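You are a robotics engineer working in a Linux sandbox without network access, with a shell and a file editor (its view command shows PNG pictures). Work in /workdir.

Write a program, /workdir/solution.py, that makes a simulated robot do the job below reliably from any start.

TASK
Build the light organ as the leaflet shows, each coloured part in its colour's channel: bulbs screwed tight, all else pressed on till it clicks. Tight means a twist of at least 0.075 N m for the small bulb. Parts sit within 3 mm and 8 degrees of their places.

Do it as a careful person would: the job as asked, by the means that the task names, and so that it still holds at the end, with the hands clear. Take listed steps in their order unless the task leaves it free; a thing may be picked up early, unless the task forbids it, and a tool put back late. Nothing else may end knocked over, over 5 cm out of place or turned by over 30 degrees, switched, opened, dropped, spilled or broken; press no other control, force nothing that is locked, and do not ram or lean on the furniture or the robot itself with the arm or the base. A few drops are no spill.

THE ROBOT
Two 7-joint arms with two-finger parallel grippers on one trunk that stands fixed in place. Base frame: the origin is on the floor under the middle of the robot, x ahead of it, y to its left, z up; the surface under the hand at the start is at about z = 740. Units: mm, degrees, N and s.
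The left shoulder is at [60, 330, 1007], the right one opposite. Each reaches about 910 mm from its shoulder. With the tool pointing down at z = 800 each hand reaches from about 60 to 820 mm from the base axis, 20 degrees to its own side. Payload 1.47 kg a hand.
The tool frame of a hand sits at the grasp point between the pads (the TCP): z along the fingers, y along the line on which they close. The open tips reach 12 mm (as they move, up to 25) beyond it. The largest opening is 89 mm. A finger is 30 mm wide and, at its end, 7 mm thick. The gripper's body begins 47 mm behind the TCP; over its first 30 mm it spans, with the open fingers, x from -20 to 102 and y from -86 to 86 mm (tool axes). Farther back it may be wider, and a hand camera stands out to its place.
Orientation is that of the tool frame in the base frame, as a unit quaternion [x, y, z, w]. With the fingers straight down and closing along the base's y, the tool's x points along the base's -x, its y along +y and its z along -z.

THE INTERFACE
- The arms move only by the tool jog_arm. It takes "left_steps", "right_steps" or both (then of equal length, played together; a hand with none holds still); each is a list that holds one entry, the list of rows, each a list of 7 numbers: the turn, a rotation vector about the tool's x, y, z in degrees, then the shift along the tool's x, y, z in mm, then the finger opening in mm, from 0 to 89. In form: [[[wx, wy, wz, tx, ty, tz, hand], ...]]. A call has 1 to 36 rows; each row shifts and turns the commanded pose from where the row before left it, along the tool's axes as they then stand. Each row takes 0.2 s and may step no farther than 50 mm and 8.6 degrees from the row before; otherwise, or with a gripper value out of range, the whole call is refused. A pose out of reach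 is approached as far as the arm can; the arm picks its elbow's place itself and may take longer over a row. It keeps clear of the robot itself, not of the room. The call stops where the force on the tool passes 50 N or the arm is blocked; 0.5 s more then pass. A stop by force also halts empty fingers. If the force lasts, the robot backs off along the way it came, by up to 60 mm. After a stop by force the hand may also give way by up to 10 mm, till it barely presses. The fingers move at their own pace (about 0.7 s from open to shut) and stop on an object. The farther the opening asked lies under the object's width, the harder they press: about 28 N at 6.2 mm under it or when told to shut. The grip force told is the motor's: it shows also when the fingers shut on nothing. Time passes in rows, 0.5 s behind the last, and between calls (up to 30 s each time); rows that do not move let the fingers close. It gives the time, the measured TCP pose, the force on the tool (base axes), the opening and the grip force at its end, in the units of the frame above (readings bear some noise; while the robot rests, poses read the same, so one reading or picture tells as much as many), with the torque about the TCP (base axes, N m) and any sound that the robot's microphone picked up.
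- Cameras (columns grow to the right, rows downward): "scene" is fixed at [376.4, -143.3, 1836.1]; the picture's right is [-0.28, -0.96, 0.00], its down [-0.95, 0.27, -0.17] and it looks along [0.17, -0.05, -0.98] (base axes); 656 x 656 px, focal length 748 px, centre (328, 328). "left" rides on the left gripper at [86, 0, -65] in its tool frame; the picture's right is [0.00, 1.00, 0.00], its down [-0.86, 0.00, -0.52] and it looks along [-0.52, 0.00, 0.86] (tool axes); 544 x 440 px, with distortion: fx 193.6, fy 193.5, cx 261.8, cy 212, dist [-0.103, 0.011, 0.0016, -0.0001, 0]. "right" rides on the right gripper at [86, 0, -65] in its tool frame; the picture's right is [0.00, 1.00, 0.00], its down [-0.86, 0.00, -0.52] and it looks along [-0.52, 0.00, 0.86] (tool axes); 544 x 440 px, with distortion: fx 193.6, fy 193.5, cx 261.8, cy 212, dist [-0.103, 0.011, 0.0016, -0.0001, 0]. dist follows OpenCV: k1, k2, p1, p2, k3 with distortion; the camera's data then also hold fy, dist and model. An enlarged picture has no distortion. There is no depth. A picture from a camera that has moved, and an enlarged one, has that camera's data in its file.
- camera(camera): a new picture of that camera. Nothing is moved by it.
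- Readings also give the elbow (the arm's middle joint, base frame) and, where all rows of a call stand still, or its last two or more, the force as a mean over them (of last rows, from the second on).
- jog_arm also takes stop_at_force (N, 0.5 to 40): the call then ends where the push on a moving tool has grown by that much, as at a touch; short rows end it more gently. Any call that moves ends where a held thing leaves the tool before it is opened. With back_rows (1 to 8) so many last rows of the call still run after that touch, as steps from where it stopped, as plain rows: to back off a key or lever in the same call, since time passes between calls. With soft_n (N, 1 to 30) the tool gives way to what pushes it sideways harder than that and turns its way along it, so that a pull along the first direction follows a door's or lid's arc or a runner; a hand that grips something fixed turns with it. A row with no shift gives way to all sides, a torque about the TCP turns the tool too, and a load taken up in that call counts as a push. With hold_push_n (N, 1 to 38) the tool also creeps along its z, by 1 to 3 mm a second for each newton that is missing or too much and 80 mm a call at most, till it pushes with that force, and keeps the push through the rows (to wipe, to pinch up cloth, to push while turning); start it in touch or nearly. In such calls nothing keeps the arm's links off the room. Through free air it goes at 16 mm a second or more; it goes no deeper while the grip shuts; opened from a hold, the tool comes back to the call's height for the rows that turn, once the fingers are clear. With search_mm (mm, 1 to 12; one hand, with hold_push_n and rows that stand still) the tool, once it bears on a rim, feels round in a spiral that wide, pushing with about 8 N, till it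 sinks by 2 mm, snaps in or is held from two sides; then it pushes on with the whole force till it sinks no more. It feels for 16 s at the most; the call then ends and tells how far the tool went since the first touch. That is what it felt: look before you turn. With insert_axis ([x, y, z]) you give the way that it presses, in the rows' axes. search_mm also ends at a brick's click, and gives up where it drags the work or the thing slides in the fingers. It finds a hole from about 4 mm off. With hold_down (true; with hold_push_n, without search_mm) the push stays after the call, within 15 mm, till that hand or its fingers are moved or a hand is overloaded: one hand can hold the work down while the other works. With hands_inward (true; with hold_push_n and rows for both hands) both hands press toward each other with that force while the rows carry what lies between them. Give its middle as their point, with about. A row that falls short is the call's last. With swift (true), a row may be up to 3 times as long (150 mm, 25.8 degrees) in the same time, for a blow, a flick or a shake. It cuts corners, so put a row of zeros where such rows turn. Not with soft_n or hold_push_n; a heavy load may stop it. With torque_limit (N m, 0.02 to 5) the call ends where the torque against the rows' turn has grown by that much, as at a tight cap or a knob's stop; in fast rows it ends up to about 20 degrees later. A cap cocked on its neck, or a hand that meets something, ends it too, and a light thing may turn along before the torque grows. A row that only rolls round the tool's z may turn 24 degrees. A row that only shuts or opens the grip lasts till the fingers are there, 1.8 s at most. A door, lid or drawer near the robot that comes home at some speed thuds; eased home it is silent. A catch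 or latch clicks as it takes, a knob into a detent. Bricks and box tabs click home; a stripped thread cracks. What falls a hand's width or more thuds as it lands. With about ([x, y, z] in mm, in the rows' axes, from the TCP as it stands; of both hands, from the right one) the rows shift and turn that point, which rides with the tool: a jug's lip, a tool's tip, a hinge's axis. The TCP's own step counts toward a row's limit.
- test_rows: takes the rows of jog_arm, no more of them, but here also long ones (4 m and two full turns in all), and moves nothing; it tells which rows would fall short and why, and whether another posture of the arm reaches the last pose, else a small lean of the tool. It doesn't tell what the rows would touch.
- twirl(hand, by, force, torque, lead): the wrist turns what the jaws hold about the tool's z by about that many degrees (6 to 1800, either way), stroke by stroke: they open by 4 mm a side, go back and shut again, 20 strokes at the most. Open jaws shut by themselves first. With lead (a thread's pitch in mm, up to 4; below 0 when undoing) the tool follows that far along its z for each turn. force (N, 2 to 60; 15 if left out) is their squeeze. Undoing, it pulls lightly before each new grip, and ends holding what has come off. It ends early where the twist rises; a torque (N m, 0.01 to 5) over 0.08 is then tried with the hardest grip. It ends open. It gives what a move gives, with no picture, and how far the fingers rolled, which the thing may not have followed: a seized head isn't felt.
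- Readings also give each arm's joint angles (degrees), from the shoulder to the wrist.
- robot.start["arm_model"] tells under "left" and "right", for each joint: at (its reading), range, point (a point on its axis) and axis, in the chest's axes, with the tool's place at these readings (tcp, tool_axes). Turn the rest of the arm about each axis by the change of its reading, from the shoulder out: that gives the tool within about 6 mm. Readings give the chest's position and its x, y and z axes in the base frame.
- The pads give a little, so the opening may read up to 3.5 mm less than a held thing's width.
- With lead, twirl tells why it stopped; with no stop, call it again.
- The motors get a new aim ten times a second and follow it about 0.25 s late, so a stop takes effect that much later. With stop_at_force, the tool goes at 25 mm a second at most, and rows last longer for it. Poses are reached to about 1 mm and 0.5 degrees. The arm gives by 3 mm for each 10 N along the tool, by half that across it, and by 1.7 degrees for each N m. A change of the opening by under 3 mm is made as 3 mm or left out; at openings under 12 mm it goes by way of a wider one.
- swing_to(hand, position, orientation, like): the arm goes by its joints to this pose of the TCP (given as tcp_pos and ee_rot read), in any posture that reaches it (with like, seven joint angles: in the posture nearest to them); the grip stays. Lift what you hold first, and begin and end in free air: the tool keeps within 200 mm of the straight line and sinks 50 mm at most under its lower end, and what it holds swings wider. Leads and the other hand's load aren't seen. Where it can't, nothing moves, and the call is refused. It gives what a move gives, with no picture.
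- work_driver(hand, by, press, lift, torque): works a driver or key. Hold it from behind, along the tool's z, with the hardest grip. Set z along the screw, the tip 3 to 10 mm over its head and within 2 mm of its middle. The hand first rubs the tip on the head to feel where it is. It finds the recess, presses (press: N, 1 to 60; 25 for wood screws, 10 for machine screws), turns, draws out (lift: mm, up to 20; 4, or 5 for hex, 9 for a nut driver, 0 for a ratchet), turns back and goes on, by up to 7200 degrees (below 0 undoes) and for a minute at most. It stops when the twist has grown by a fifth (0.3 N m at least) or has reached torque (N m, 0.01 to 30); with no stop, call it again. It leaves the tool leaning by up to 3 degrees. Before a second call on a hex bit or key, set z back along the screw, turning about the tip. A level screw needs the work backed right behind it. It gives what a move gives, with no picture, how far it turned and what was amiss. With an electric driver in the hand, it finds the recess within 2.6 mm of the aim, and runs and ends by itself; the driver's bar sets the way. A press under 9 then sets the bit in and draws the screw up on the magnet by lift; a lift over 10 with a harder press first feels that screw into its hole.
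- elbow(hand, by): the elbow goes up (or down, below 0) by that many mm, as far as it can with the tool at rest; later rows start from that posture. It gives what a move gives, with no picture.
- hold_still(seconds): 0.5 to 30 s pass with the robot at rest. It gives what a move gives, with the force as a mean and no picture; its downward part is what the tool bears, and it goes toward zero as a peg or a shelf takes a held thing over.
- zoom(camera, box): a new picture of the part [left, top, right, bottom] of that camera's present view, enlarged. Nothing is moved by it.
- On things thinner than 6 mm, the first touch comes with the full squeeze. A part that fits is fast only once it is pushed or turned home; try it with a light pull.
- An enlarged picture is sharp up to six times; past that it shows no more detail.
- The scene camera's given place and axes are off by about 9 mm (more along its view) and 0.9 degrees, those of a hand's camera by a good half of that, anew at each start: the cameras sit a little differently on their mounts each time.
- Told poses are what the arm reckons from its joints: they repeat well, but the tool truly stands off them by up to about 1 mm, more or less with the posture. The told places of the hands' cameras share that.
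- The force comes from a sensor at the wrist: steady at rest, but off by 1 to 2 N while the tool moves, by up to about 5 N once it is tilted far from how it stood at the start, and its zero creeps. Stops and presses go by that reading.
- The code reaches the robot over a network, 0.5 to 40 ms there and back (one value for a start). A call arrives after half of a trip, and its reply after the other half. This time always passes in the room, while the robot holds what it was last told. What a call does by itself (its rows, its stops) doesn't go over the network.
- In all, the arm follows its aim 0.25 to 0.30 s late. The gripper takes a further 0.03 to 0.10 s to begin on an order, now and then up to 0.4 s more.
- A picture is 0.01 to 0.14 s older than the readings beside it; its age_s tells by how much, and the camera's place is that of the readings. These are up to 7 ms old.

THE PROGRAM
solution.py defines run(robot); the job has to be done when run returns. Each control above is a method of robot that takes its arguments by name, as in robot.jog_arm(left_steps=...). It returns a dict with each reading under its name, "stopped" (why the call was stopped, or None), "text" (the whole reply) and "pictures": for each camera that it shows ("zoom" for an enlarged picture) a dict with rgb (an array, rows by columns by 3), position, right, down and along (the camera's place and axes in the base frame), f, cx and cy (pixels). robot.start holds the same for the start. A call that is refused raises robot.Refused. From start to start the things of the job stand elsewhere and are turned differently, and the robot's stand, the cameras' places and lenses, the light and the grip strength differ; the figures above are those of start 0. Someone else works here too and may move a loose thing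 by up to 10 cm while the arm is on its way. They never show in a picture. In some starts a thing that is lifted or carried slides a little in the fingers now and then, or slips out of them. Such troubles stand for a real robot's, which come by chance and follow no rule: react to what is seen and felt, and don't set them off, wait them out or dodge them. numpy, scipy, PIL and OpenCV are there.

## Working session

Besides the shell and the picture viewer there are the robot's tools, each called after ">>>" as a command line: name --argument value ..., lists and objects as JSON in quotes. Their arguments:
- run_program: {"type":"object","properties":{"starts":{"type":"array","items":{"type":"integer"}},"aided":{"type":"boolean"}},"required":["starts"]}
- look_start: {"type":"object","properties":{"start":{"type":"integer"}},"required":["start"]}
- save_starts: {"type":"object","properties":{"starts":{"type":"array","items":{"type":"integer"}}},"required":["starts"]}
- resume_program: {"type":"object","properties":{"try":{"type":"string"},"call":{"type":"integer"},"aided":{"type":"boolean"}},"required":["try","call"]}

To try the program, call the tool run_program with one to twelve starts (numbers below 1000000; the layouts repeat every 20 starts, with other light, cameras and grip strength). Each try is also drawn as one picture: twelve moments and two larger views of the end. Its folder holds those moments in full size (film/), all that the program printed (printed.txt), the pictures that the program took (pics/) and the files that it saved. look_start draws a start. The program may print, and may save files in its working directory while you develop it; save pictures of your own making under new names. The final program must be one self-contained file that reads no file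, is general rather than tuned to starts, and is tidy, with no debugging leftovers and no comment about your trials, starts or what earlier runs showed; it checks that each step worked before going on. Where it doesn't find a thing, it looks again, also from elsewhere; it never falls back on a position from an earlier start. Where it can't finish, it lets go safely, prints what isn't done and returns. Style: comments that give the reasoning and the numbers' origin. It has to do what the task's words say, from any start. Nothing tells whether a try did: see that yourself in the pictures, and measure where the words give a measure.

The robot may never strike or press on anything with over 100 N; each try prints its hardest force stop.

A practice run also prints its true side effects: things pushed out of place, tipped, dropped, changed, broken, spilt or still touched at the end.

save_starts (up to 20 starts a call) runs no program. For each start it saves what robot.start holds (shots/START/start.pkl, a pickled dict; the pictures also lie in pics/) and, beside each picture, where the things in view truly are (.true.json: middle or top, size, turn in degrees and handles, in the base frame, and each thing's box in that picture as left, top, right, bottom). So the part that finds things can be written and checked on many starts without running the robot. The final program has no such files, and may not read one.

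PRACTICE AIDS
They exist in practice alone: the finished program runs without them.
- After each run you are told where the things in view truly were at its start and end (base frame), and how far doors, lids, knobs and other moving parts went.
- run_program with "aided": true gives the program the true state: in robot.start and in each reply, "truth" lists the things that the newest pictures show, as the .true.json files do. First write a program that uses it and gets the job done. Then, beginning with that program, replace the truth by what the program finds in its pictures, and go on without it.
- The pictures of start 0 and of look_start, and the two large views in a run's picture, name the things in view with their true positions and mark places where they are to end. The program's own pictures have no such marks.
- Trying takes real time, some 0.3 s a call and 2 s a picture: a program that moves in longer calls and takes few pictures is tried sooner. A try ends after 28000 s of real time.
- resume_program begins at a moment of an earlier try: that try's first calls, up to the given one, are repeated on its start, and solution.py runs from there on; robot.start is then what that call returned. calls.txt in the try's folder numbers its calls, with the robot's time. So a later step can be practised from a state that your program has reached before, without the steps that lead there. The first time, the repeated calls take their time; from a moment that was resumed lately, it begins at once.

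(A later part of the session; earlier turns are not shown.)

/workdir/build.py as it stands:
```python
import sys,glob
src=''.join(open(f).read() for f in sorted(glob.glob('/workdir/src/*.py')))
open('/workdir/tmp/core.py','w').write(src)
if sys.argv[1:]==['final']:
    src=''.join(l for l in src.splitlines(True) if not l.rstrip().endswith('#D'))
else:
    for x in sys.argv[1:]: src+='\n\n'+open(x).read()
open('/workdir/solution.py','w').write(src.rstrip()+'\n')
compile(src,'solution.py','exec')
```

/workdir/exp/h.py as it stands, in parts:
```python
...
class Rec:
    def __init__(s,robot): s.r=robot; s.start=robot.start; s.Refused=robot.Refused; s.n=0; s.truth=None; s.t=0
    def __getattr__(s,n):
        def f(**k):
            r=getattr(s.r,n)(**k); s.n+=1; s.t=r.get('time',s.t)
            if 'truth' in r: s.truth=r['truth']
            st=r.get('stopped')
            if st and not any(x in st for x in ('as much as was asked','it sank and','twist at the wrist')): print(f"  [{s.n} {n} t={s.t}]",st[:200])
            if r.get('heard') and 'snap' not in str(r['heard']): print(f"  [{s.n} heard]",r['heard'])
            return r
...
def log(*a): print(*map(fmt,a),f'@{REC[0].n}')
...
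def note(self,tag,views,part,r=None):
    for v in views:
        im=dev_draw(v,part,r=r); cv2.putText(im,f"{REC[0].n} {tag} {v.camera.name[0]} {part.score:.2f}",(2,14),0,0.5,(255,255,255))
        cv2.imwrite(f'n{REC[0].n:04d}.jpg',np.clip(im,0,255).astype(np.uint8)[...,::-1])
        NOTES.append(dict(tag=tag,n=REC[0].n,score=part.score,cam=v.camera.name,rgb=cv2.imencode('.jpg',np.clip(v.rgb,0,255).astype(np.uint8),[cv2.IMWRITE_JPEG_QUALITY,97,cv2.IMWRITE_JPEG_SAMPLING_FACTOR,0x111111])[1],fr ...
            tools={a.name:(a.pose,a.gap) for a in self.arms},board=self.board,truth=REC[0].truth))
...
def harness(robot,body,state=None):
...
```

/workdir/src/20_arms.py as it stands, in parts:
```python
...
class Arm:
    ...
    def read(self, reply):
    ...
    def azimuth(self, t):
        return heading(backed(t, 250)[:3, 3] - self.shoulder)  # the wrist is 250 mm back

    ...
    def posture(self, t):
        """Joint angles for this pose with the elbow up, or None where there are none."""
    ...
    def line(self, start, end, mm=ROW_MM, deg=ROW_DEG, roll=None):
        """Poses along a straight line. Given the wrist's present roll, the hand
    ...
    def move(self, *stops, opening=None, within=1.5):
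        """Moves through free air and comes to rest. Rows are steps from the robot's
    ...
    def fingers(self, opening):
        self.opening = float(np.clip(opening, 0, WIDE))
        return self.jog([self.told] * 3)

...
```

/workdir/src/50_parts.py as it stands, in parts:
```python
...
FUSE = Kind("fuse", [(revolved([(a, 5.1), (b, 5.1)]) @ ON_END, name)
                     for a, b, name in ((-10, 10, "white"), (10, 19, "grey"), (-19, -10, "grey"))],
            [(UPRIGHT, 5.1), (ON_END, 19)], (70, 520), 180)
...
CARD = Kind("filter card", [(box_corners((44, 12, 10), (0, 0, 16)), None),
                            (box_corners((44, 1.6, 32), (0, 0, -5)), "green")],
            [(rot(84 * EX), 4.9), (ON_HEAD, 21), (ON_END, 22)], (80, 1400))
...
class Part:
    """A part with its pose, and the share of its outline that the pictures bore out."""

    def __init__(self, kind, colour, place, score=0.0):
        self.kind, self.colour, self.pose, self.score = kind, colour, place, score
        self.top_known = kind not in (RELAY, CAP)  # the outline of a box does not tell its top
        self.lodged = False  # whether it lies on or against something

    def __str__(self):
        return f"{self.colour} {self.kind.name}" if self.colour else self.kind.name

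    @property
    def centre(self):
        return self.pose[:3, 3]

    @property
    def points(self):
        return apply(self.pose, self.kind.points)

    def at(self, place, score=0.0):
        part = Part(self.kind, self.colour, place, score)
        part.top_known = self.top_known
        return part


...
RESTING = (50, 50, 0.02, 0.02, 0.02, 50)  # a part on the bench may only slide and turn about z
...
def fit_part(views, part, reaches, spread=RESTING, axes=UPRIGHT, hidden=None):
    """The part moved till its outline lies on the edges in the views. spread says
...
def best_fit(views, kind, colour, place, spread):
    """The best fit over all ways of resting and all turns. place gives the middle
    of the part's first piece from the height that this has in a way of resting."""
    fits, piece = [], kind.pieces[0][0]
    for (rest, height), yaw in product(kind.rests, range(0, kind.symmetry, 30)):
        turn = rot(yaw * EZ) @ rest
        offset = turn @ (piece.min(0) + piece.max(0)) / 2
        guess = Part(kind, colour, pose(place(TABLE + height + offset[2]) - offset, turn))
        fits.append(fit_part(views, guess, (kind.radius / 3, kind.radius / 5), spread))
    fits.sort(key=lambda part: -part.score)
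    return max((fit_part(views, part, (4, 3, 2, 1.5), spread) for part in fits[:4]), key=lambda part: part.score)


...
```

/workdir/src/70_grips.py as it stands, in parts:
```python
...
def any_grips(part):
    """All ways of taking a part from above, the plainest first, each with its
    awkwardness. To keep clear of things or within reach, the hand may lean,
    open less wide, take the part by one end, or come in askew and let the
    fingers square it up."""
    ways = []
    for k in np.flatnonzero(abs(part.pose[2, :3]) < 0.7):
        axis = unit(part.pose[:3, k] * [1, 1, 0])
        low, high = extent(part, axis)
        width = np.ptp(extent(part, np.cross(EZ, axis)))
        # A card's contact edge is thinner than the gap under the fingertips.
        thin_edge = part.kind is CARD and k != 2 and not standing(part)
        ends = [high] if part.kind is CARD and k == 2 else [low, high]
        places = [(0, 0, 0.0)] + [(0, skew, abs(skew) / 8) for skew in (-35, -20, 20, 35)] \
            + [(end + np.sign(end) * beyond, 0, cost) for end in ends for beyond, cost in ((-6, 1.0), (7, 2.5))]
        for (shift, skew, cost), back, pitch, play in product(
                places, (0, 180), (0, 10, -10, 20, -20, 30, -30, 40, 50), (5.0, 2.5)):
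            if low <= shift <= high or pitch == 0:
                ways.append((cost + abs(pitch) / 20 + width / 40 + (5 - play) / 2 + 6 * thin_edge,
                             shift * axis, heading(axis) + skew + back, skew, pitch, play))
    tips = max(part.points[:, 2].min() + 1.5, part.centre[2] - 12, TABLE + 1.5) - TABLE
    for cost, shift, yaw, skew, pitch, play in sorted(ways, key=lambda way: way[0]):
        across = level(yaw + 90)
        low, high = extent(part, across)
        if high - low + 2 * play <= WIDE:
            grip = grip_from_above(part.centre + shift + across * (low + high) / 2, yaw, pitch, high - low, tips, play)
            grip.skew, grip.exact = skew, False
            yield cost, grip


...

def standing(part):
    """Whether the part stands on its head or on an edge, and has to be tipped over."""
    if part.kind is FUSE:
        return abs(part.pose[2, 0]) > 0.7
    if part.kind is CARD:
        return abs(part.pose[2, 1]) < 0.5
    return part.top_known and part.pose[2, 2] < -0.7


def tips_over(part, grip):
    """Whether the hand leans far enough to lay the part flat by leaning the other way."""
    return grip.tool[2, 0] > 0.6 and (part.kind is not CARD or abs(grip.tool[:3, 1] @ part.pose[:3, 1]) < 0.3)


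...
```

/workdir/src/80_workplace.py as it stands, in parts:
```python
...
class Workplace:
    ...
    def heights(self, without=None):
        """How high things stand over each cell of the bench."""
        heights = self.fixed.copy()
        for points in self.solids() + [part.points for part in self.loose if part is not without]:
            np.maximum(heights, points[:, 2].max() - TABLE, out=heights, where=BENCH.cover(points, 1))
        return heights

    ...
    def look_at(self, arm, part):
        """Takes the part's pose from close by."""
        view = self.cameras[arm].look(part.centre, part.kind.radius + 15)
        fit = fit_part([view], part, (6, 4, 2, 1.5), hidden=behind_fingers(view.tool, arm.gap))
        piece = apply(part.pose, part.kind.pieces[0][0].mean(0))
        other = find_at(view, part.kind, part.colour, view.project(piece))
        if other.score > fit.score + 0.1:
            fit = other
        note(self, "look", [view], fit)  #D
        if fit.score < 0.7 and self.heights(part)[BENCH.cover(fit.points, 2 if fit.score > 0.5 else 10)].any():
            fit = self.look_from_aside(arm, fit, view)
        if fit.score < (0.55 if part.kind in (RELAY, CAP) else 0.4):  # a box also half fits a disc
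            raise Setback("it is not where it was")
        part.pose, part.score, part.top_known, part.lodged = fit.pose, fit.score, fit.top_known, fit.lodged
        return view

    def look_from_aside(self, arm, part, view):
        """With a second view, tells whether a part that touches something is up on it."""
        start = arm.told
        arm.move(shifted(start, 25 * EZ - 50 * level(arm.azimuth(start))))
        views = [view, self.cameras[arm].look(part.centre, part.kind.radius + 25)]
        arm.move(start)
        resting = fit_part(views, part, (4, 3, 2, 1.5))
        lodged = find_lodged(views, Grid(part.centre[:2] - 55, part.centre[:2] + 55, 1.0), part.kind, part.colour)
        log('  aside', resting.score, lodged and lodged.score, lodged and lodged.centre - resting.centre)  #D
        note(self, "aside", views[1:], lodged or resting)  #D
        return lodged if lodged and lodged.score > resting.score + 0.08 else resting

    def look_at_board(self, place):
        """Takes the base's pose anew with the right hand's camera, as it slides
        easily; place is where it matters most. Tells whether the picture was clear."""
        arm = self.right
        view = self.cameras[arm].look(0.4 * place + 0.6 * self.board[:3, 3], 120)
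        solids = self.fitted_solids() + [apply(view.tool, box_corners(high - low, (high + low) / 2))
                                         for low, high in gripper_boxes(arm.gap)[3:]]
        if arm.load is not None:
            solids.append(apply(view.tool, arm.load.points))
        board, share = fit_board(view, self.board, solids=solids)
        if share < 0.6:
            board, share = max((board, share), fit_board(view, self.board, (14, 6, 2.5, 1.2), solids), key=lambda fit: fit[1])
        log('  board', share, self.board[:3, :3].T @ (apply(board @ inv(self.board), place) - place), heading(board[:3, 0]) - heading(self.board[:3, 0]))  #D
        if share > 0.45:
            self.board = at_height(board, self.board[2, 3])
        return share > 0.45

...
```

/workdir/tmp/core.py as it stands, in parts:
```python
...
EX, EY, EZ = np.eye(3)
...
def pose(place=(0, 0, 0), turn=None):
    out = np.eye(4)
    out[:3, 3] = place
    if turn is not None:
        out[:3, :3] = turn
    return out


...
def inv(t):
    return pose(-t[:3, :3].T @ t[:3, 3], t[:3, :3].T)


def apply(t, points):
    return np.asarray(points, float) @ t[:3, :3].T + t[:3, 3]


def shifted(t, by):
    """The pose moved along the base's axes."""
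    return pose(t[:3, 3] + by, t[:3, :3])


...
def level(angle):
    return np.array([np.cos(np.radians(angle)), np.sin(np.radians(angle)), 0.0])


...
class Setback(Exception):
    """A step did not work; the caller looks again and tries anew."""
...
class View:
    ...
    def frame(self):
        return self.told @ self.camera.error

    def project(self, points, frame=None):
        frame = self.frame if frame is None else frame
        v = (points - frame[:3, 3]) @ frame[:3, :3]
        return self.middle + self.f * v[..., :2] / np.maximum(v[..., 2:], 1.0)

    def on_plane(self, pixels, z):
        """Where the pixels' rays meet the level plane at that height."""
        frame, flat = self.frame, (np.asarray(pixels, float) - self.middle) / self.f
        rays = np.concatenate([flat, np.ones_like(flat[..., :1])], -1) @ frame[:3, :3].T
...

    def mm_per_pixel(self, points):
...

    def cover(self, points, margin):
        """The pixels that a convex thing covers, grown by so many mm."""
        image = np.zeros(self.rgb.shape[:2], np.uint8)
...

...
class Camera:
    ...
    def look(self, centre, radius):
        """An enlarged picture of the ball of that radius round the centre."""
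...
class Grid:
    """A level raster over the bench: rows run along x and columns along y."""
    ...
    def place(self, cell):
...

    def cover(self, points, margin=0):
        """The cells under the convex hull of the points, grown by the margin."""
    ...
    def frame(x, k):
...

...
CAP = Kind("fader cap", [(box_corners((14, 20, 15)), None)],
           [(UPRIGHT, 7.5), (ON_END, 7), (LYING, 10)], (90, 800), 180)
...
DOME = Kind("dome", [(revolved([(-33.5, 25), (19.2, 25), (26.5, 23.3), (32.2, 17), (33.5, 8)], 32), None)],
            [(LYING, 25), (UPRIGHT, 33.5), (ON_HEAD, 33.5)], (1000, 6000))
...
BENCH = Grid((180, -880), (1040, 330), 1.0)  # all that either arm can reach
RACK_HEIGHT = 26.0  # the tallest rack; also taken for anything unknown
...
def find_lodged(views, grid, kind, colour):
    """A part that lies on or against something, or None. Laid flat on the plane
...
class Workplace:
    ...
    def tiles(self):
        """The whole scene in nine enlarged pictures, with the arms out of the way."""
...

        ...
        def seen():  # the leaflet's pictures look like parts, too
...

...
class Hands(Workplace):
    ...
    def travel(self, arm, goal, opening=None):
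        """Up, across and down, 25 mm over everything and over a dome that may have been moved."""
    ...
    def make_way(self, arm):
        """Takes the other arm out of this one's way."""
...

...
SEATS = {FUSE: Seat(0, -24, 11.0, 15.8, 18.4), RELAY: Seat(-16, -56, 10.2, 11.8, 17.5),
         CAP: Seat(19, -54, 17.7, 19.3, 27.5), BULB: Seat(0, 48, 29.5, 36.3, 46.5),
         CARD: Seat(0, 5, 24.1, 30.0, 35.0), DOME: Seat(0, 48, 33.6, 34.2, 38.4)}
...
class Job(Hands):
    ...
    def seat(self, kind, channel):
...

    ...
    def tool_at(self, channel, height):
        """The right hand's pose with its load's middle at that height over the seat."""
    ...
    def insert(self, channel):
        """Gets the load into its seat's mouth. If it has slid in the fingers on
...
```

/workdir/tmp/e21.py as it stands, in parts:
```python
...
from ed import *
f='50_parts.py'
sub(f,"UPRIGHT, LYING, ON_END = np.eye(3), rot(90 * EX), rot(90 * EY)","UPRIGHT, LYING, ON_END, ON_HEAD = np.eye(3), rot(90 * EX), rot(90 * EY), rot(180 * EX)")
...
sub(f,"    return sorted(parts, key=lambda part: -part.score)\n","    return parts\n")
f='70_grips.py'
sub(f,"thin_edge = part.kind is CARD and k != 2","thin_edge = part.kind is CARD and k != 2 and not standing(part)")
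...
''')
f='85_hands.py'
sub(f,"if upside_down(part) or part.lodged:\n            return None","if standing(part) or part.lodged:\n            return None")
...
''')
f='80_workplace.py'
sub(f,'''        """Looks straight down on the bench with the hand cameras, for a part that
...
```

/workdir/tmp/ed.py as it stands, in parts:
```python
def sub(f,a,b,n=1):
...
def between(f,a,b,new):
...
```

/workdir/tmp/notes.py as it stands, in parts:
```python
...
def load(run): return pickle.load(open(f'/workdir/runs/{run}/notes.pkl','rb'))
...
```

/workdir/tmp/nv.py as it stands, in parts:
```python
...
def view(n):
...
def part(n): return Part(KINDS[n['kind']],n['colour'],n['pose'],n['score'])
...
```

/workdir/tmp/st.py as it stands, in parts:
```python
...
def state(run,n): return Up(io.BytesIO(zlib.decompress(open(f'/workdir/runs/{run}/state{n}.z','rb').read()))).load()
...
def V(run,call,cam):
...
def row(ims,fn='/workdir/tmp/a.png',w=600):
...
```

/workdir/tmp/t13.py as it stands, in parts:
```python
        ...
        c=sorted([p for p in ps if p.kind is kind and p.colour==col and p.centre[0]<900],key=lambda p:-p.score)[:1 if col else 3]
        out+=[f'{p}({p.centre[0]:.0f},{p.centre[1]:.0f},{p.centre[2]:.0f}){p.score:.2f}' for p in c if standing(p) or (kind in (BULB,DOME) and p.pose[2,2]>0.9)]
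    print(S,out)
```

View /workdir/tmp/a.png

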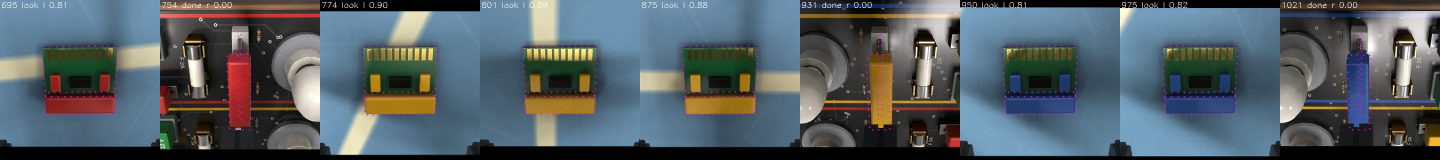

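```bash
cd /workdir && cat > tmp/q5.py <<'EOF'
exec(open('/workdir/tmp/st.py').read())
N=pickle.load(open('/workdir/runs/016_start2/notes.pkl','rb'))
sel=[n for n in N if n['kind']=='filter card' and n['colour']=='red']
ims=[]
for n in sel:
    side=(inv(n['pose'])@n['frame'])[:3,3]; print(n['n'],n['tag'],n['cam'],side)
    ims.append(cv2.imread(f'/workdir/runs/016_start2/n{n["n"]:04d}.jpg')[...,::-1])
job=state('016_start16',992)
c=np.array([406.7,-35,761.])
for n in (1019,1021):
    v=V('016_start16',n,job.cameras[job.left]); p=v.project(c)
    k=35/v.mm_per_pixel(c); u=np.linspace(-k,k,300); P=np.stack(np.meshgrid(u,u),-1)+p
    ims.append(cv2.remap(v.rgb,P[...,0].astype(np.float32),P[...,1].astype(np.float32),cv2.INTER_CUBIC)*1.5)
row(ims[-7:],w=220)
EOF
python3 tmp/q5.py
```

```text
658 look right [ -1.15 145.55 103.11]
660 look right [ -3.08 164.23 -71.59]
675 look left [ -7.11 156.52 -62.9 ]
683 load right [ 86.05   2.26 137.  ]
690 load left [ -4.92 215.34   5.11]
691 load right [89.23  1.75 99.35]
698 load right [89.66  1.45 99.11]
730 done right [-86.32  -2.74 149.26]
```

View /workdir/tmp/a.png

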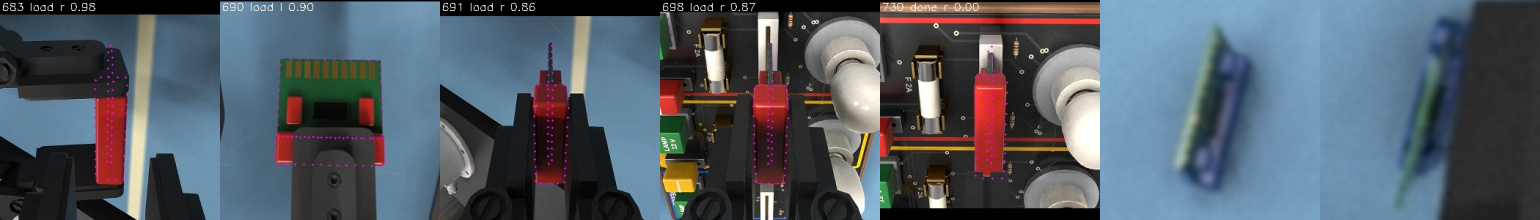

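```bash
cd /workdir && cat > tmp/q6.py <<'EOF'
exec(open('/workdir/tmp/st.py').read())
ims=[]
for run in ('016_start14','016_start18','016_start6'):
    N=pickle.load(open(f'/workdir/runs/{run}/notes.pkl','rb'))
    for n in N:
        if n['kind']=='filter card' and n['tag'] in ('load','look'):
            side=(inv(n['pose'])@n['frame'])[:3,3]
            if n['tag']=='load' and n['cam']=='left': print(run,n['n'],side)
N=pickle.load(open('/workdir/runs/016_start2/notes.pkl','rb'))
for n in N:
    if n['n'] in (683,691): ims.append(cv2.imdecode(n['rgb'],1)*1.5)
job=state('016_start16',992)
c=np.array([406.7,-35,761.])
for n in (984,1019,1025):
    v=V('016_start16',n,job.scene if n<1000 else job.cameras[job.left]); p=v.project(c)
    k=35/v.mm_per_pixel(c); u=np.linspace(-k,k,300); P=np.stack(np.meshgrid(u,u),-1)+p
    ims.append(cv2.remap(v.rgb,P[...,0].astype(np.float32),P[...,1].astype(np.float32),cv2.INTER_CUBIC)*1.8); print(n,v.frame[:3,3])
row(ims,w=320)
EOF
python3 tmp/q6.py
```

```text
016_start14 710 [ -1.73 212.15  -3.71]
016_start14 891 [ -0.06 210.49   3.75]
016_start14 989 [ -2.41 211.54   2.49]
016_start18 663 [  2.9  211.5    6.37]
016_start18 723 [  2.12 211.68   6.43]
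016_start18 792 [  0.46 212.08   3.99]
016_start6 715 [  0.73 222.34  10.94]
016_start6 789 [ -1.47 222.12  11.3 ]
016_start6 861 [  0.82 221.17   9.4 ]
984 [ 327.35 -325.24 1882.91]
1019 [ 332.14  -97.44 1121.14]
1025 [ 332.86   82.75 1121.03]
```

View /workdir/tmp/a.png

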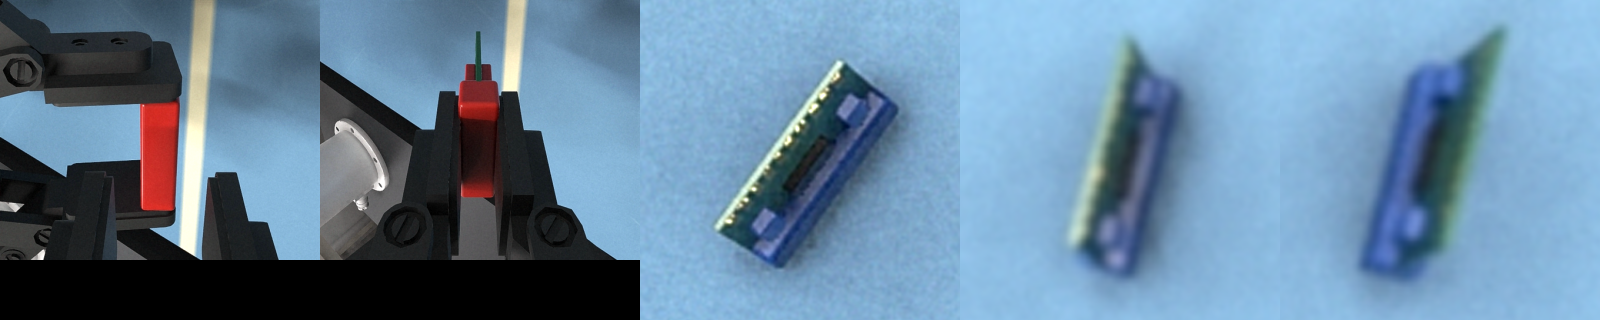

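```bash
cd /workdir && cat > tmp/e22.py <<'EOF'
import sys; sys.path.insert(0,'/workdir/tmp')
from ed import *
s=open('/workdir/src/70_grips.py').read()
between('70_grips.py','def standing(part):','def tips_over','')
f='50_parts.py'
sub(f,'''    def at(self, place, score=0.0):''','''    @property
    def standing(self):
        """Whether it stands on its head or on an edge, and has to be tipped over."""
        if self.kind is FUSE:
            return abs(self.pose[2, 0]) > 0.7
        if self.kind is CARD:
            return abs(self.pose[2, 1]) < 0.5
        return self.top_known and self.pose[2, 2] < -0.7

    def at(self, place, score=0.0):''')
sub(f,'''    fits, piece = [], kind.pieces[0][0]
''','''    def merit(part):  # in one slanting view, a part that lies can pass for one that stands
        return part.score * (0.7 if part.standing and len(views) == 1 else 1)

    fits, piece = [], kind.pieces[0][0]
''')
sub(f,'''    fits.sort(key=lambda part: -part.score)
    return max((fit_part(views, part, (4, 3, 2, 1.5), spread) for part in fits[:4]), key=lambda part: part.score)''',
'''    return max((fit_part(views, part, (4, 3, 2, 1.5), spread) for part in sorted(fits, key=merit)[-5:]), key=merit)''')
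import re
for f in ('70_grips.py','85_hands.py'):
    p='/workdir/src/'+f; t=open(p).read(); open(p,'w').write(t.replace('standing(part)','part.standing'))
f='80_workplace.py'
between(f,"        if fit.score < 0.7 and self.heights","        if fit.score < (0.55",'''        touching = self.heights(part)[BENCH.cover(fit.points, 2 if fit.score > 0.5 else 10)].any()
        if fit.standing or fit.score < (0.7 if touching else 0.5):
            fit = self.look_from_aside(arm, fit, view, touching)
''')
between(f,"    def look_from_aside","    def look_at_board",'''    def look_from_aside(self, arm, part, view, touching):
        """With a second view, tells how a part rests, and whether it is up on what it touches."""
        start = arm.told
        arm.move(shifted(start, 25 * EZ - 50 * level(arm.azimuth(start))))
        views = [view, self.cameras[arm].look(part.centre, part.kind.radius + 25)]
        arm.move(start)
        piece = view.project(apply(part.pose, part.kind.pieces[0][0].mean(0)))
        resting = fit_part(views, part, (4, 3, 2, 1.5))
        other = best_fit(views, part.kind, part.colour, lambda z: view.on_plane(piece, z), RESTING)
        if other.score > resting.score + 0.08:
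            resting = other
        grid = Grid(part.centre[:2] - 55, part.centre[:2] + 55, 1.0)
        lodged = touching and find_lodged(views, grid, part.kind, part.colour)
        log('  aside', part.score, resting.score, resting.pose[2, :3], lodged and lodged.score, lodged and lodged.centre - resting.centre)  #D
        note(self, "aside", views[1:], lodged or resting)  #D
        return lodged if lodged and lodged.score > resting.score + 0.08 else resting

''')
EOF
python3 tmp/e22.py && python3 build.py exp/h.py exp/full.py && sed -i 's/standing(p)/p.standing/' tmp/t13.py tmp/q2.py && (python3 tmp/q2.py | head -6 &) ; cd tmp && python3 t13.py
```

```text
[983, 984, 985, 986, 987, 988, 989, 990, 991, 992]
3.3881311416625977
blue dome [ 604.2  -545.06  765.  ] 0.94 [-0.  1. -0.] False
red dome [ 784.41 -560.11  765.  ] 0.94 [0. 1. 0.] False
yellow dome [ 508.67 -566.7   765.  ] 0.9 [-0.  1. -0.] False
blue filter card [406.68 -35.03 761.  ] 0.56 [-0.  0. -1.] True
0 []
1 []
2 []
3 []
4 []
5 []
6 []
7 ['blue filter card(406,-304,761)0.92', 'red dome(664,-387,773)0.86']
9 []
12 []
13 ['blue dome(571,-545,773)0.86']
18 []
```

```bash
cd /workdir && python3 - <<'EOF'
s=open('exp/h.py').read()
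s=s.replace("s.truth=None; s.t=0","s.truth=None; s.t=0; s.seen={}")
s=s.replace("            if 'truth' in r: s.truth=r['truth']\n","""            if 'truth' in r:
                s.truth=r['truth']
                for t in (s.truth['things'] if isinstance(s.truth,dict) else s.truth): s.seen[(t['name'],tuple(t['centre']))]=t
""")
open('exp/h.py','w').write(s)
EOF
cat > exp/drop.py <<'EOF'
rng=np.random.default_rng()
BUDGET={(k,c):(2 if k in (CAP,CARD) else 1 if c==1 else 0) for k in SEATS for c in range(3)}
_approach=Job.approach; _recover=Job.recover; LAST=[None]
def approach(self,channel):
    R=self.right; kind=R.load.kind
    if BUDGET[kind,channel]<=0: return _approach(self,channel)
    BUDGET[kind,channel]-=1
    mode=rng.choice(['seat','base','rack','meet'],p=[.3,.4,.2,.1]); rim=SEATS[kind].rim
    self.make_way(R); t=self.tool_at(channel,rim+60); seat=self.seat(kind,channel)[:3,3]
    if mode=='seat':
        self.travel(R,t); R.move(self.tool_at(channel,rim+rng.choice([15,15,35,60])))
    if mode=='base':
        p=apply(self.board,[rng.uniform(-110,110),rng.uniform(-80,80),0]); self.travel(R,shifted(t,(p-seat)*[1,1,0]+(45 if kind in (CARD,DOME) else 15)*EZ))
    if mode=='rack':
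        cells=np.argwhere((self.fixed>0)&(self.fixed<=RACK_HEIGHT)); P=BENCH.place(cells[:,::-1])
        P=P[(np.linalg.norm(P-self.board[:2,3],axis=1)<300)&(P[:,1]<60)&(P[:,0]<700)&(P[:,0]>330)&(P[:,1]>-560)]
        for _ in range(20):
            g=shifted(t,np.r_[P[rng.integers(len(P))]-seat[:2],0]) if len(P) else t
            if R.posture(g) is not None: self.travel(R,g); break
    c=apply(R.pose,R.load.centre); LAST[0]=kind
    R.load=None; R.fingers(R.gap+10); R.fingers(0)
    raise Setback(f'INJECTED {mode} at {c.round()} on board {apply(inv(self.board),c).round()}')
def recover(self):
    REC[0].seen={}; _recover(self)
    if LAST[0]:
        for t in REC[0].seen.values():
            b=apply(inv(self.board),t['centre'])
            if LAST[0].name in t['name'] and not any(p.kind is LAST[0] and np.linalg.norm(p.centre-b)<3 for p in self.fitted):
                log('  TRUE',t['name'],np.array(t['centre']),'board',b,'tilt',t.get('tilt'),'yaw',t['yaw'])
Job.approach=approach; Job.recover=recover
def run(robot):
    def body(job):
        real=job.missing; job.missing=lambda kinds: []
        del job.missing
        Job.missing=lambda self,kinds: []
        for step in (job.build,job.finish):
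            try: step()
            except job.troubles as why: print('Stopped',why); traceback.print_exc(file=sys.stdout)
        print('MISSING',[(k.name,c) for k in SEATS for c in range(3) if (k,c) not in job.done]); job.tiles()
    harness(robot,body)
EOF
sed -i '/real=job.missing/d;/del job.missing/d' exp/drop.py; python3 build.py exp/h.py exp/drop.py
```

```text
(no output)
```

>>> run_program --starts '[12,0,2,7,18,19]' --aided true

```text
start 12: the program ran to its end; ended at 4065 s after 2605 calls; force stops 0; side effects: lo fuse holder was pushed out of place; picture: runs/017_start12/film.png
truly, at the start (base frame, mm): light organ base middle [506.0, -290.0, 761.0], turned 177.0 degrees; red filter card middle [711.0, -540.0, 745.0], turned 80.0 degrees; cartridge fuse middle [476.0, -75.0, 745.0], turned -60.0 degrees; lamp relay middle [382.0, 17.0, 748.0], turned -99.0 degrees; red fader cap middle [683.0, -383.0, 747.0], turned 4.0 degrees; small bulb middle [311.0, -146.0, 753.0], turned 160.0 degrees; red lamp dome middle [392.0, -456.0, 765.0], turned 5.0 degrees; yellow filter card middle [416.0, -119.0, 745.0], turned -44.0 degrees; cartridge fuse middle [339.0, -51.0, 745.0], turned -173.0 degrees; lamp relay middle [684.0, -195.0, 748.0], turned 139.0 degrees; yellow fader cap middle [740.0, -458.0, 747.0], turned 172.0 degrees; small bulb middle [763.0, -185.0, 753.0], turned 170.0 degrees; yellow lamp dome middle [707.0, -284.0, 765.0], turned 114.0 degrees; blue filter card middle [752.0, -400.0, 745.0], turned -73.0 degrees; cartridge fuse middle [554.0, 62.0, 751.0], turned -83.0 degrees; lamp relay middle [521.0, -32.0, 748.0], turned -118.0 degrees
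truly, at the end (base frame, mm): light organ base middle [500.0, -292.0, 761.0], turned 176.0 degrees; red filter card middle [572.0, -302.0, 786.0], turned 176.0 degrees; cartridge fuse middle [502.0, -268.0, 773.0], turned -4.0 degrees; lamp relay middle [520.0, -238.0, 772.0], turned -4.0 degrees; red fader cap middle [557.0, -243.0, 781.0], turned 175.0 degrees; small bulb middle [425.0, -335.0, 792.0], turned 82.0 degrees; red lamp dome middle [569.0, -345.0, 796.0], turned -180.0 degrees; yellow filter card middle [361.0, 24.0, 759.0], turned -164.0 degrees; cartridge fuse middle [573.0, -273.0, 773.0], turned 176.0 degrees; lamp relay middle [449.0, -232.0, 772.0], turned 176.0 degrees; yellow fader cap middle [485.0, -237.0, 780.0], turned 176.0 degrees; small bulb middle [569.0, -345.0, 792.0], turned -8.0 degrees; yellow lamp dome middle [439.0, -14.0, 766.0], turned 10.0 degrees; blue filter card middle [430.0, -294.0, 795.0], turned -3.0 degrees; cartridge fuse middle [431.0, -263.0, 774.0], turned -4.0 degrees; lamp relay middle [592.0, -243.0, 772.0], turned -5.0 degrees

start 0: the program ran to its end; ended at 4843 s after 2866 calls; force stops 4, the hardest at 55 N; side effects: none; picture: runs/017_start0/film.png
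truly, at the start (base frame, mm): light organ base middle [400.0, -249.0, 761.0], turned -162.0 degrees; red filter card middle [398.0, -439.0, 745.0], turned -60.0 degrees; cartridge fuse middle [765.0, -236.0, 745.0], turned 71.0 degrees; lamp relay middle [461.0, -52.0, 748.0], turned 87.0 degrees; red fader cap middle [791.0, -313.0, 747.0], turned -89.0 degrees; small bulb middle [690.0, -128.0, 753.0], turned -99.0 degrees; red lamp dome middle [617.0, -291.0, 765.0], turned -44.0 degrees; yellow filter card middle [704.0, -197.0, 745.0], turned 173.0 degrees; cartridge fuse middle [533.0, 45.0, 745.0], turned -134.0 degrees; lamp relay middle [768.0, 53.0, 748.0], turned 80.0 degrees; yellow fader cap middle [476.0, -493.0, 747.0], turned 161.0 degrees; small bulb middle [741.0, -34.0, 753.0], turned -108.0 degrees; yellow lamp dome middle [761.0, -404.0, 765.0], turned -56.0 degrees; blue filter card middle [704.0, -272.0, 745.0], turned 36.0 degrees; cartridge fuse middle [595.0, 6.0, 745.0], turned -84.0 degrees; lamp relay middle [385.0, 81.0, 748.0], turned -157.0 degrees
truly, at the end (base frame, mm): light organ base middle [395.0, -248.0, 761.0], turned -162.0 degrees; red filter card middle [465.0, -230.0, 786.0], turned 18.0 degrees; cartridge fuse middle [319.0, -248.0, 773.0], turned 18.0 degrees; lamp relay middle [461.0, -167.0, 772.0], turned 18.0 degrees; red fader cap middle [428.0, -180.0, 780.0], turned 18.0 degrees; small bulb middle [342.0, -316.0, 792.0], turned -142.0 degrees; red lamp dome middle [478.0, -271.0, 796.0], turned -15.0 degrees; yellow filter card middle [393.0, -268.0, 784.0], turned -86.0 degrees; cartridge fuse middle [455.0, -203.0, 773.0], turned 18.0 degrees; lamp relay middle [392.0, -190.0, 772.0], turned 18.0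 degrees; yellow fader cap middle [416.0, -21.0, 747.0], turned 109.0 degrees; small bulb middle [478.0, -271.0, 792.0], turned -144.0 degrees; yellow lamp dome middle [410.0, -293.0, 796.0], turned 126.0 degrees; blue filter card middle [201.0, -297.0, 745.0], turned 118.0 degrees; cartridge fuse middle [387.0, -225.0, 773.0], turned -162.0 degrees; lamp relay middle [324.0, -212.0, 772.0], turned -162.0 degrees

start 2: the program ran to its end; ended at 5101 s after 3100 calls; force stops 0; side effects: va sleeve1 tipped; va sleeve3 tipped; va sleeve3 was pushed out of place; va nut3 was pushed out of place; va nut1 was pushed out of place; va sleeve1 was pushed out of place; picture: runs/017_start2/film.png
truly, at the start (base frame, mm): light organ base middle [578.0, -240.0, 761.0], turned -90.0 degrees; red filter card middle [759.0, -412.0, 745.0], turned 55.0 degrees; cartridge fuse middle [432.0, -156.0, 745.0], turned 101.0 degrees; lamp relay middle [773.0, 77.0, 748.0], turned 90.0 degrees; red fader cap middle [700.0, -251.0, 747.0], turned 149.0 degrees; small bulb middle [354.0, 95.0, 753.0], turned -96.0 degrees; red lamp dome middle [492.0, -540.0, 765.0], turned -72.0 degrees; yellow filter card middle [721.0, -515.0, 745.0], turned -155.0 degrees; cartridge fuse middle [725.0, -323.0, 745.0], turned -107.0 degrees; lamp relay middle [769.0, -205.0, 748.0], turned -141.0 degrees; yellow fader cap middle [770.0, -323.0, 747.0], turned -40.0 degrees; small bulb middle [696.0, -201.0, 753.0], turned -158.0 degrees; yellow lamp dome middle [621.0, -544.0, 765.0], turned -70.0 degrees; blue filter card middle [352.0, -353.0, 745.0], turned 179.0 degrees; cartridge fuse middle [603.0, -107.0, 745.0], turned 8.0 degrees; lamp relay middle [387.0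, -117.0, 748.0], turned 24.0 degrees
truly, at the end (base frame, mm): light organ base middle [575.0, -239.0, 761.0], turned -90.0 degrees; red filter card middle [579.0, -168.0, 786.0], turned -90.0 degrees; cartridge fuse middle [538.0, -230.0, 767.0], turned 86.0 degrees; lamp relay middle [518.0, -295.0, 772.0], turned 90.0 degrees; red fader cap middle [521.0, -186.0, 780.0], turned -90.0 degrees; small bulb middle [623.0, -168.0, 792.0], turned -81.0 degrees; red lamp dome middle [623.0, -168.0, 796.0], turned 100.0 degrees; yellow filter card middle [580.0, -239.0, 786.0], turned 90.0 degrees; cartridge fuse middle [551.0, -239.0, 773.0], turned 90.0 degrees; lamp relay middle [515.0, -223.0, 774.0], turned 89.0 degrees; yellow fader cap middle [422.0, -20.0, 747.0], turned -85.0 degrees; small bulb middle [623.0, -240.0, 792.0], turned -50.0 degrees; yellow lamp dome middle [623.0, -240.0, 796.0], turned 107.0 degrees; blue filter card middle [579.0, -312.0, 786.0], turned -90.0 degrees; cartridge fuse middle [551.0, -167.0, 773.0], turned -90.0 degrees; lamp relay middle [519.0, -151.0, 772.0], turned 90.0 degrees

start 7: the program ran to its end; ended at 4917 s after 3262 calls; force stops 0; side effects: none; picture: runs/017_start7/film.png
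truly, at the start (base frame, mm): light organ base middle [628.0, -214.0, 761.0], turned -174.0 degrees; red filter card middle [356.0, -439.0, 745.0], turned -67.0 degrees; cartridge fuse middle [400.0, -109.0, 745.0], turned 104.0 degrees; lamp relay middle [391.0, -37.0, 748.0], turned 73.0 degrees; red fader cap middle [662.0, -452.0, 747.0], turned -77.0 degrees; small bulb middle [772.0, -58.0, 753.0], turned -48.0 degrees; red lamp dome middle [666.0, -387.0, 773.0], turned -87.0 degrees; yellow filter card middle [463.0, -212.0, 745.0], turned 72.0 degrees; cartridge fuse middle [524.0, 31.0, 745.0], turned 46.0 degrees; lamp relay middle [591.0, -16.0, 748.0], turned 19.0 degrees; yellow fader cap middle [455.0, -432.0, 747.0], turned -81.0 degrees; small bulb middle [750.0, 6.0, 753.0], turned -38.0 degrees; yellow lamp dome middle [740.0, -511.0, 765.0], turned 107.0 degrees; blue filter card middle [417.0, -293.0, 745.0], turned -38.0 degrees; cartridge fuse middle [775.0, 84.0, 745.0], turned -162.0 degrees; lamp relay middle [460.0, -133.0, 748.0], turned -149.0 degrees
truly, at the end (base frame, mm): light organ base middle [622.0, -219.0, 761.0], turned -178.0 degrees; red filter card middle [683.0, -222.0, 793.0], turned 1.0 degrees; cartridge fuse middle [620.0, -195.0, 773.0], turned -178.0 degrees; lamp relay middle [707.0, -160.0, 772.0], turned 2.0 degrees; red fader cap middle [672.0, -163.0, 780.0], turned 0.0 degrees; small bulb middle [695.0, -265.0, 792.0], turned 1.0 degrees; red lamp dome middle [695.0, -265.0, 796.0], turned -78.0 degrees; yellow filter card middle [631.0, -190.0, 781.0], turned 1.0 degrees; cartridge fuse middle [692.0, -193.0, 773.0], turned -178.0 degrees; lamp relay middle [635.0, -163.0, 772.0], turned 2.0 degrees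; yellow fader cap middle [601.0, -166.0, 780.0], turned -179.0 degrees; small bulb middle [623.0, -267.0, 792.0], turned -1.0 degrees; yellow lamp dome middle [623.0, -267.0, 796.0], turned 179.0 degrees; blue filter card middle [691.0, -235.0, 784.0], turned 142.0 degrees; cartridge fuse middle [855.0, -7.0, 745.0], turned 178.0 degrees; lamp relay middle [564.0, -166.0, 773.0], turned -177.0 degrees

start 18: the program ran to its end; ended at 4624 s after 2865 calls; force stops 0; side effects: none; picture: runs/017_start18/film.png
truly, at the start (base frame, mm): light organ base middle [373.0, -255.0, 761.0], turned 82.0 degrees; red filter card middle [681.0, -395.0, 745.0], turned 138.0 degrees; cartridge fuse middle [484.0, -38.0, 745.0], turned -115.0 degrees; lamp relay middle [733.0, 25.0, 748.0], turned -128.0 degrees; red fader cap middle [538.0, -295.0, 747.0], turned -78.0 degrees; small bulb middle [407.0, -33.0, 753.0], turned -33.0 degrees; red lamp dome middle [734.0, -274.0, 765.0], turned -14.0 degrees; yellow filter card middle [757.0, -643.0, 745.0], turned 44.0 degrees; cartridge fuse middle [601.0, -212.0, 745.0], turned -110.0 degrees; lamp relay middle [594.0, 27.0, 748.0], turned -138.0 degrees; yellow fader cap middle [691.0, -657.0, 747.0], turned 98.0 degrees; small bulb middle [549.0, -42.0, 753.0], turned -21.0 degrees; yellow lamp dome middle [714.0, -481.0, 765.0], turned -17.0 degrees; blue filter card middle [336.0, -441.0, 745.0], turned 20.0 degrees; cartridge fuse middle [653.0, -308.0, 745.0], turned 108.0 degrees; lamp relay middle [739.0, -164.0, 748.0], turned -71.0 degrees
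truly, at the end (base frame, mm): light organ base middle [370.0, -254.0, 761.0], turned 83.0 degrees; red filter card middle [355.0, -325.0, 786.0], turned 83.0 degrees; cartridge fuse middle [394.0, -257.0, 773.0], turned -97.0 degrees; lamp relay middle [423.0, -277.0, 772.0], turned 83.0 degrees; red fader cap middle [417.0, -314.0, 780.0], turned -97.0 degrees; small bulb middle [322.0, -248.0, 791.0], turned -89.0 degrees; red lamp dome middle [313.0, -319.0, 796.0], turned 73.0 degrees; yellow filter card middle [260.0, -260.0, 754.0], turned 136.0 degrees; cartridge fuse middle [384.0, -328.0, 773.0], turned -97.0 degrees; lamp relay middle [414.0, -349.0, 772.0], turned 83.0 degrees; yellow fader cap middle [426.0, -242.0, 780.0], turned 83.0 degrees; small bulb middle [331.0, -177.0, 791.0], turned 99.0 degrees; yellow lamp dome middle [351.0, -214.0, 794.0], turned 36.0 degrees; blue filter card middle [386.0, -301.0, 782.0], turned 157.0 degrees; cartridge fuse middle [403.0, -185.0, 773.0], turned -97.0 degrees; lamp relay middle [432.0, -206.0, 772.0], turned 83.0 degrees

start 19: the program ran to its end; ended at 4674 s after 3010 calls; force stops 0; side effects: none; picture: runs/017_start19/film.png
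truly, at the start (base frame, mm): light organ base middle [620.0, -259.0, 761.0], turned -168.0 degrees; red filter card middle [653.0, -605.0, 745.0], turned 144.0 degrees; cartridge fuse middle [459.0, -223.0, 745.0], turned 124.0 degrees; lamp relay middle [455.0, -93.0, 748.0], turned -159.0 degrees; red fader cap middle [463.0, -382.0, 747.0], turned 43.0 degrees; small bulb middle [738.0, -62.0, 753.0], turned -96.0 degrees; red lamp dome middle [507.0, -559.0, 765.0], turned -142.0 degrees; yellow filter card middle [334.0, -443.0, 745.0], turned 88.0 degrees; cartridge fuse middle [627.0, 83.0, 745.0], turned 84.0 degrees; lamp relay middle [385.0, -32.0, 748.0], turned 167.0 degrees; yellow fader cap middle [762.0, -500.0, 747.0], turned -19.0 degrees; small bulb middle [565.0, 48.0, 753.0], turned -120.0 degrees; yellow lamp dome middle [719.0, -418.0, 765.0], turned 109.0 degrees; blue filter card middle [781.0, -570.0, 745.0], turned -11.0 degrees; cartridge fuse middle [339.0, -145.0, 745.0], turned 33.0 degrees; lamp relay middle [787.0, -219.0, 748.0], turned 49.0 degrees
truly, at the end (base frame, mm): light organ base middle [618.0, -264.0, 761.0], turned -170.0 degrees; red filter card middle [692.0, -269.0, 791.0], turned 10.0 degrees; cartridge fuse middle [542.0, -253.0, 773.0], turned 10.0 degrees; lamp relay middle [553.0, -218.0, 772.0], turned 10.0 degrees; red fader cap middle [586.0, -248.0, 769.0], turned 14.0 degrees; small bulb middle [697.0, -299.0, 792.0], turned -145.0 degrees; red lamp dome middle [421.0, -20.0, 773.0], turned 69.0 degrees; yellow filter card middle [620.0, -273.0, 793.0], turned 10.0 degrees; cartridge fuse middle [684.0, -228.0, 773.0], turned 10.0 degrees; lamp relay middle [695.0, -194.0, 772.0], turned 10.0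 degrees; yellow fader cap middle [608.0, -223.0, 769.0], turned -74.0 degrees; small bulb middle [626.0, -311.0, 792.0], turned -160.0 degrees; yellow lamp dome middle [626.0, -311.0, 796.0], turned -113.0 degrees; blue filter card middle [561.0, -277.0, 782.0], turned 10.0 degrees; cartridge fuse middle [613.0, -240.0, 773.0], turned -170.0 degrees; lamp relay middle [624.0, -206.0, 772.0], turned 10.0 degrees
```

```bash
cd /workdir && cat > tmp/drops.py <<'EOF'
import sys,re,glob
for f in sorted(glob.glob(f'runs/{sys.argv[1]}_start*/log.txt')):
    print('==',f.split('/')[1]); line=None; L=open(f).read().splitlines(); cur=None; out=[]; colour=None
    for i,l in enumerate(L):
        m=re.match(r'(fuse|relay|fader cap|bulb|filter card|dome) (\d) t=\S+ @(\d+)',l)
        if m:
            if cur!=m[1]+m[2]: line=None
            cur=m[1]+m[2]; call=m[3]; colour=['red','yellow','blue'][int(m[2])]; kind=m[1]
        if 'INJECTED' in l:
            m=re.search(r'INJECTED (\w+)',l); line=[cur,m[1],None,[],re.search(r'@(\d+)',L[i+1])[1]]; out.append(line); first=True
        elif line and l.startswith('  TRUE') and first and (colour in l or kind in('fuse','relay','bulb')):
            m=re.search(r'board \[(.*?)\] tilt (\S+)',l); b=[float(x) for x in m[1].split()]
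            if line[2] is None or abs(b[0])<130 and abs(b[1])<100: line[2]=f'({b[0]:.0f},{b[1]:.0f},{b[2]:.0f})t{m[2]}'
        elif line and l.startswith('  candidates'): first=False
        elif line and l.startswith('The '): line[3].append(l.split(': ',1)[1][:26])
    for o in out:
        if o[3] or '-v' in sys.argv: print('  ',o[0],o[1],o[2],'@'+o[4],len(o[3]),o[3][:3])
    print('   clean:',[f'{o[0]} {o[2]}' for o in out if not o[3]])
EOF
python3 tmp/drops.py 017
```

```text
== 017_start0
   fuse1 seat (-0,-24,17)t2 @132 1 ['the fingers have caught so']
   relay1 base (-124,86,-14)t90 @357 1 ['it did not go home']
   fader cap1 base (4,-39,11)t90 @922 4 ['it has slipped out of the ', 'it is not where it was', 'it is not where it was']
   fader cap2 seat None @1117 1 ['it is not in the fingers a']
   fader cap2 seat None @1230 3 ['it is not in the fingers a', 'it is not where it was', 'the fingers closed to 19.2']
   filter card1 seat (-1,5,33)t2 @1814 5 ['it is not where it was', 'it is not where it was', 'it is not where it was']
   filter card2 base (144,-44,-17)t84 @2181 5 ['it has slipped out of the ', 'the left arm fell short by', 'the left arm fell short by']
   dome1 base (-30,-14,37)t101 @2415 3 ['it does not go into its se', 'it does not go into its se', 'it does not go into its se']
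   clean: ['fader cap0 None', 'fader cap0 (-54,-54,19)t0', 'fader cap1 (71,-150,-15)t0', 'bulb1 (-317,-18,-9)t90', 'filter card0 (-43,-14,20)t94', 'filter card0 (-140,149,-17)t84']
== 017_start12
   fader cap2 base None @861 1 ['the fingers met something ']
   filter card1 rack (-8,-166,-3)t89 @1591 5 ['it has slipped out of the ', 'it is not where it was', 'it is not where it was']
   dome1 base (24,-16,42)t107 @2330 5 ['it is nowhere to be seen', 'it is not where it was', 'it is not where it was']
   clean: ['fuse1 (-154,-167,2)t11', 'relay1 (139,-301,-14)t90', 'fader cap0 (-53,-54,19)t0', 'fader cap0 (-45,129,-15)t0', 'fader cap1 (39,44,10)t90', 'fader cap1 (-125,-173,4)t0', 'fader cap2 None', 'bulb1 (29,-8,27)t0', 'filter card0 (-162,-78,-17)t84', 'filter card0 (133,-394,-17)t84', 'filter card2 (74,5,33)t6']
== 017_start18
   fuse1 base (-125,1,-17)t55 @90 1 ['the fingers closed to 0.0 ']
   fader cap0 base (-23,23,7)t90 @550 1 ['the right hand did not get']
   fader cap1 rack (-261,-187,-15)t90 @849 1 ['the hands met in the hand-']
   fader cap2 rack None @1004 5 ['the right hand did not get', 'the right hand did not get', 'the right hand did not get']
   filter card0 base (-226,-54,-17)t84 @1550 1 ['it has slipped out of the ']
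   filter card1 base (-9,98,-3)t108 @1675 5 ['the fingers closed to 0.0 ', 'the fingers closed to 0.0 ', 'the left arm fell short by']
   filter card2 base (-44,-22,22)t62 @1937 5 ['it is nowhere to be seen', 'it is nowhere to be seen', 'it is nowhere to be seen']
   dome1 base (38,31,35)t138 @2339 5 ['it is nowhere to be seen', 'it is nowhere to be seen', 'it is nowhere to be seen']
   clean: ['relay1 (2,1,23)t0', 'fader cap0 (-152,-36,-15)t90', 'fader cap1 (-153,-164,-10)t69', 'bulb1 (224,-4,-9)t90', 'filter card0 (-304,-241,-1)t180']
== 017_start19
   fader cap0 base (29,-27,7)t0 @600 4 ['the fingers closed to 20.4', 'the fingers closed to 20.0', 'the fingers closed to 23.6']
   fader cap1 seat (2,-42,7)t90 @865 4 ['the fingers closed to 0.0 ', 'the fingers closed to 0.0 ', 'the fingers closed to 0.0 ']
   bulb1 rack (-5,-314,-9)t90 @1344 1 ['the fingers closed to 0.0 ']
   filter card0 seat (-72,17,29)t37 @1540 5 ['it is nowhere to be seen', 'it is nowhere to be seen', 'the right arm cannot swing']
   filter card1 seat (-1,4,33)t2 @1842 5 ['it is not where it was', 'it is not where it was', 'it is not where it was']
   filter card2 base (58,2,21)t128 @2300 2 ['it is nowhere to be seen', 'it is nowhere to be seen']
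   dome1 seat (0,47,35)t0 @2723 3 ['it is nowhere to be seen', 'it is nowhere to be seen', 'the right arm cannot swing']
   clean: ['fuse1 (151,-70,-17)t0', 'relay1 (127,-198,-14)t90', 'fader cap0 (-53,-55,19)t0', 'fader cap1 (127,-192,-15)t0', 'fader cap2 None', 'fader cap2 None', 'filter card2 (191,-46,-17)t84']
== 017_start2
   fader cap0 seat (-53,-53,19)t0 @788 1 ['it is nowhere to be seen']
   fader cap1 base (31,60,7)t90 @1038 2 ['it is not where it was', 'it is not where it was']
   fader cap1 seat (19,-52,19)t0 @1209 2 ['the fingers closed to 24.8', 'it is not where it was']
   fader cap2 seat None @1570 4 ['the right hand did not get', 'the right hand did not get', 'the right hand did not get']
   bulb1 seat (-41,125,-9)t90 @1925 1 ['the fingers closed to 0.0 ']
   filter card0 base (-8,-26,20)t106 @2124 1 ['it is nowhere to be seen']
   filter card2 base (74,1,18)t84 @2587 3 ['the fingers closed to 0.0 ', 'the fingers closed to 0.0 ', 'the fingers closed to 0.0 ']
   clean: ['fuse1 (-84,-146,-17)t8', 'relay1 (-15,-59,15)t110', 'fader cap0 (170,38,3)t0', 'fader cap2 None', 'filter card0 (-346,-181,-17)t84', 'filter card1 (-1,7,32)t0', 'filter card1 (72,138,-17)t84', 'filter card2 (172,-34,-6)t59', 'dome1 (-414,51,3)t90']
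== 017_start7
   fader cap1 base (41,-37,10)t63 @1174 3 ['the fingers met something ', 'the fingers closed to 0.0 ', 'it has slipped out of the ']
   fader cap2 seat None @1535 2 ['the right hand did not get', 'it has slipped out of the ']
   filter card0 seat (-63,4,32)t64 @2067 5 ['it is nowhere to be seen', 'it is nowhere to be seen', 'it is nowhere to be seen']
   filter card1 base (-12,-29,19)t135 @2357 5 ['it is not where it was', 'it is not where it was', 'it is not where it was']
   filter card2 base (-70,19,22)t90 @2743 4 ['it is nowhere to be seen', 'it is nowhere to be seen', 'it is nowhere to be seen']
   clean: ['fuse1 (214,-125,-17)t1', 'relay1 (32,-23,8)t90', 'fader cap0 (29,-11,7)t0', 'fader cap0 (-54,-54,19)t0', 'fader cap1 (17,-54,19)t0', 'bulb1 (-138,-218,-9)t90', 'dome1 (46,190,29)t0']
```

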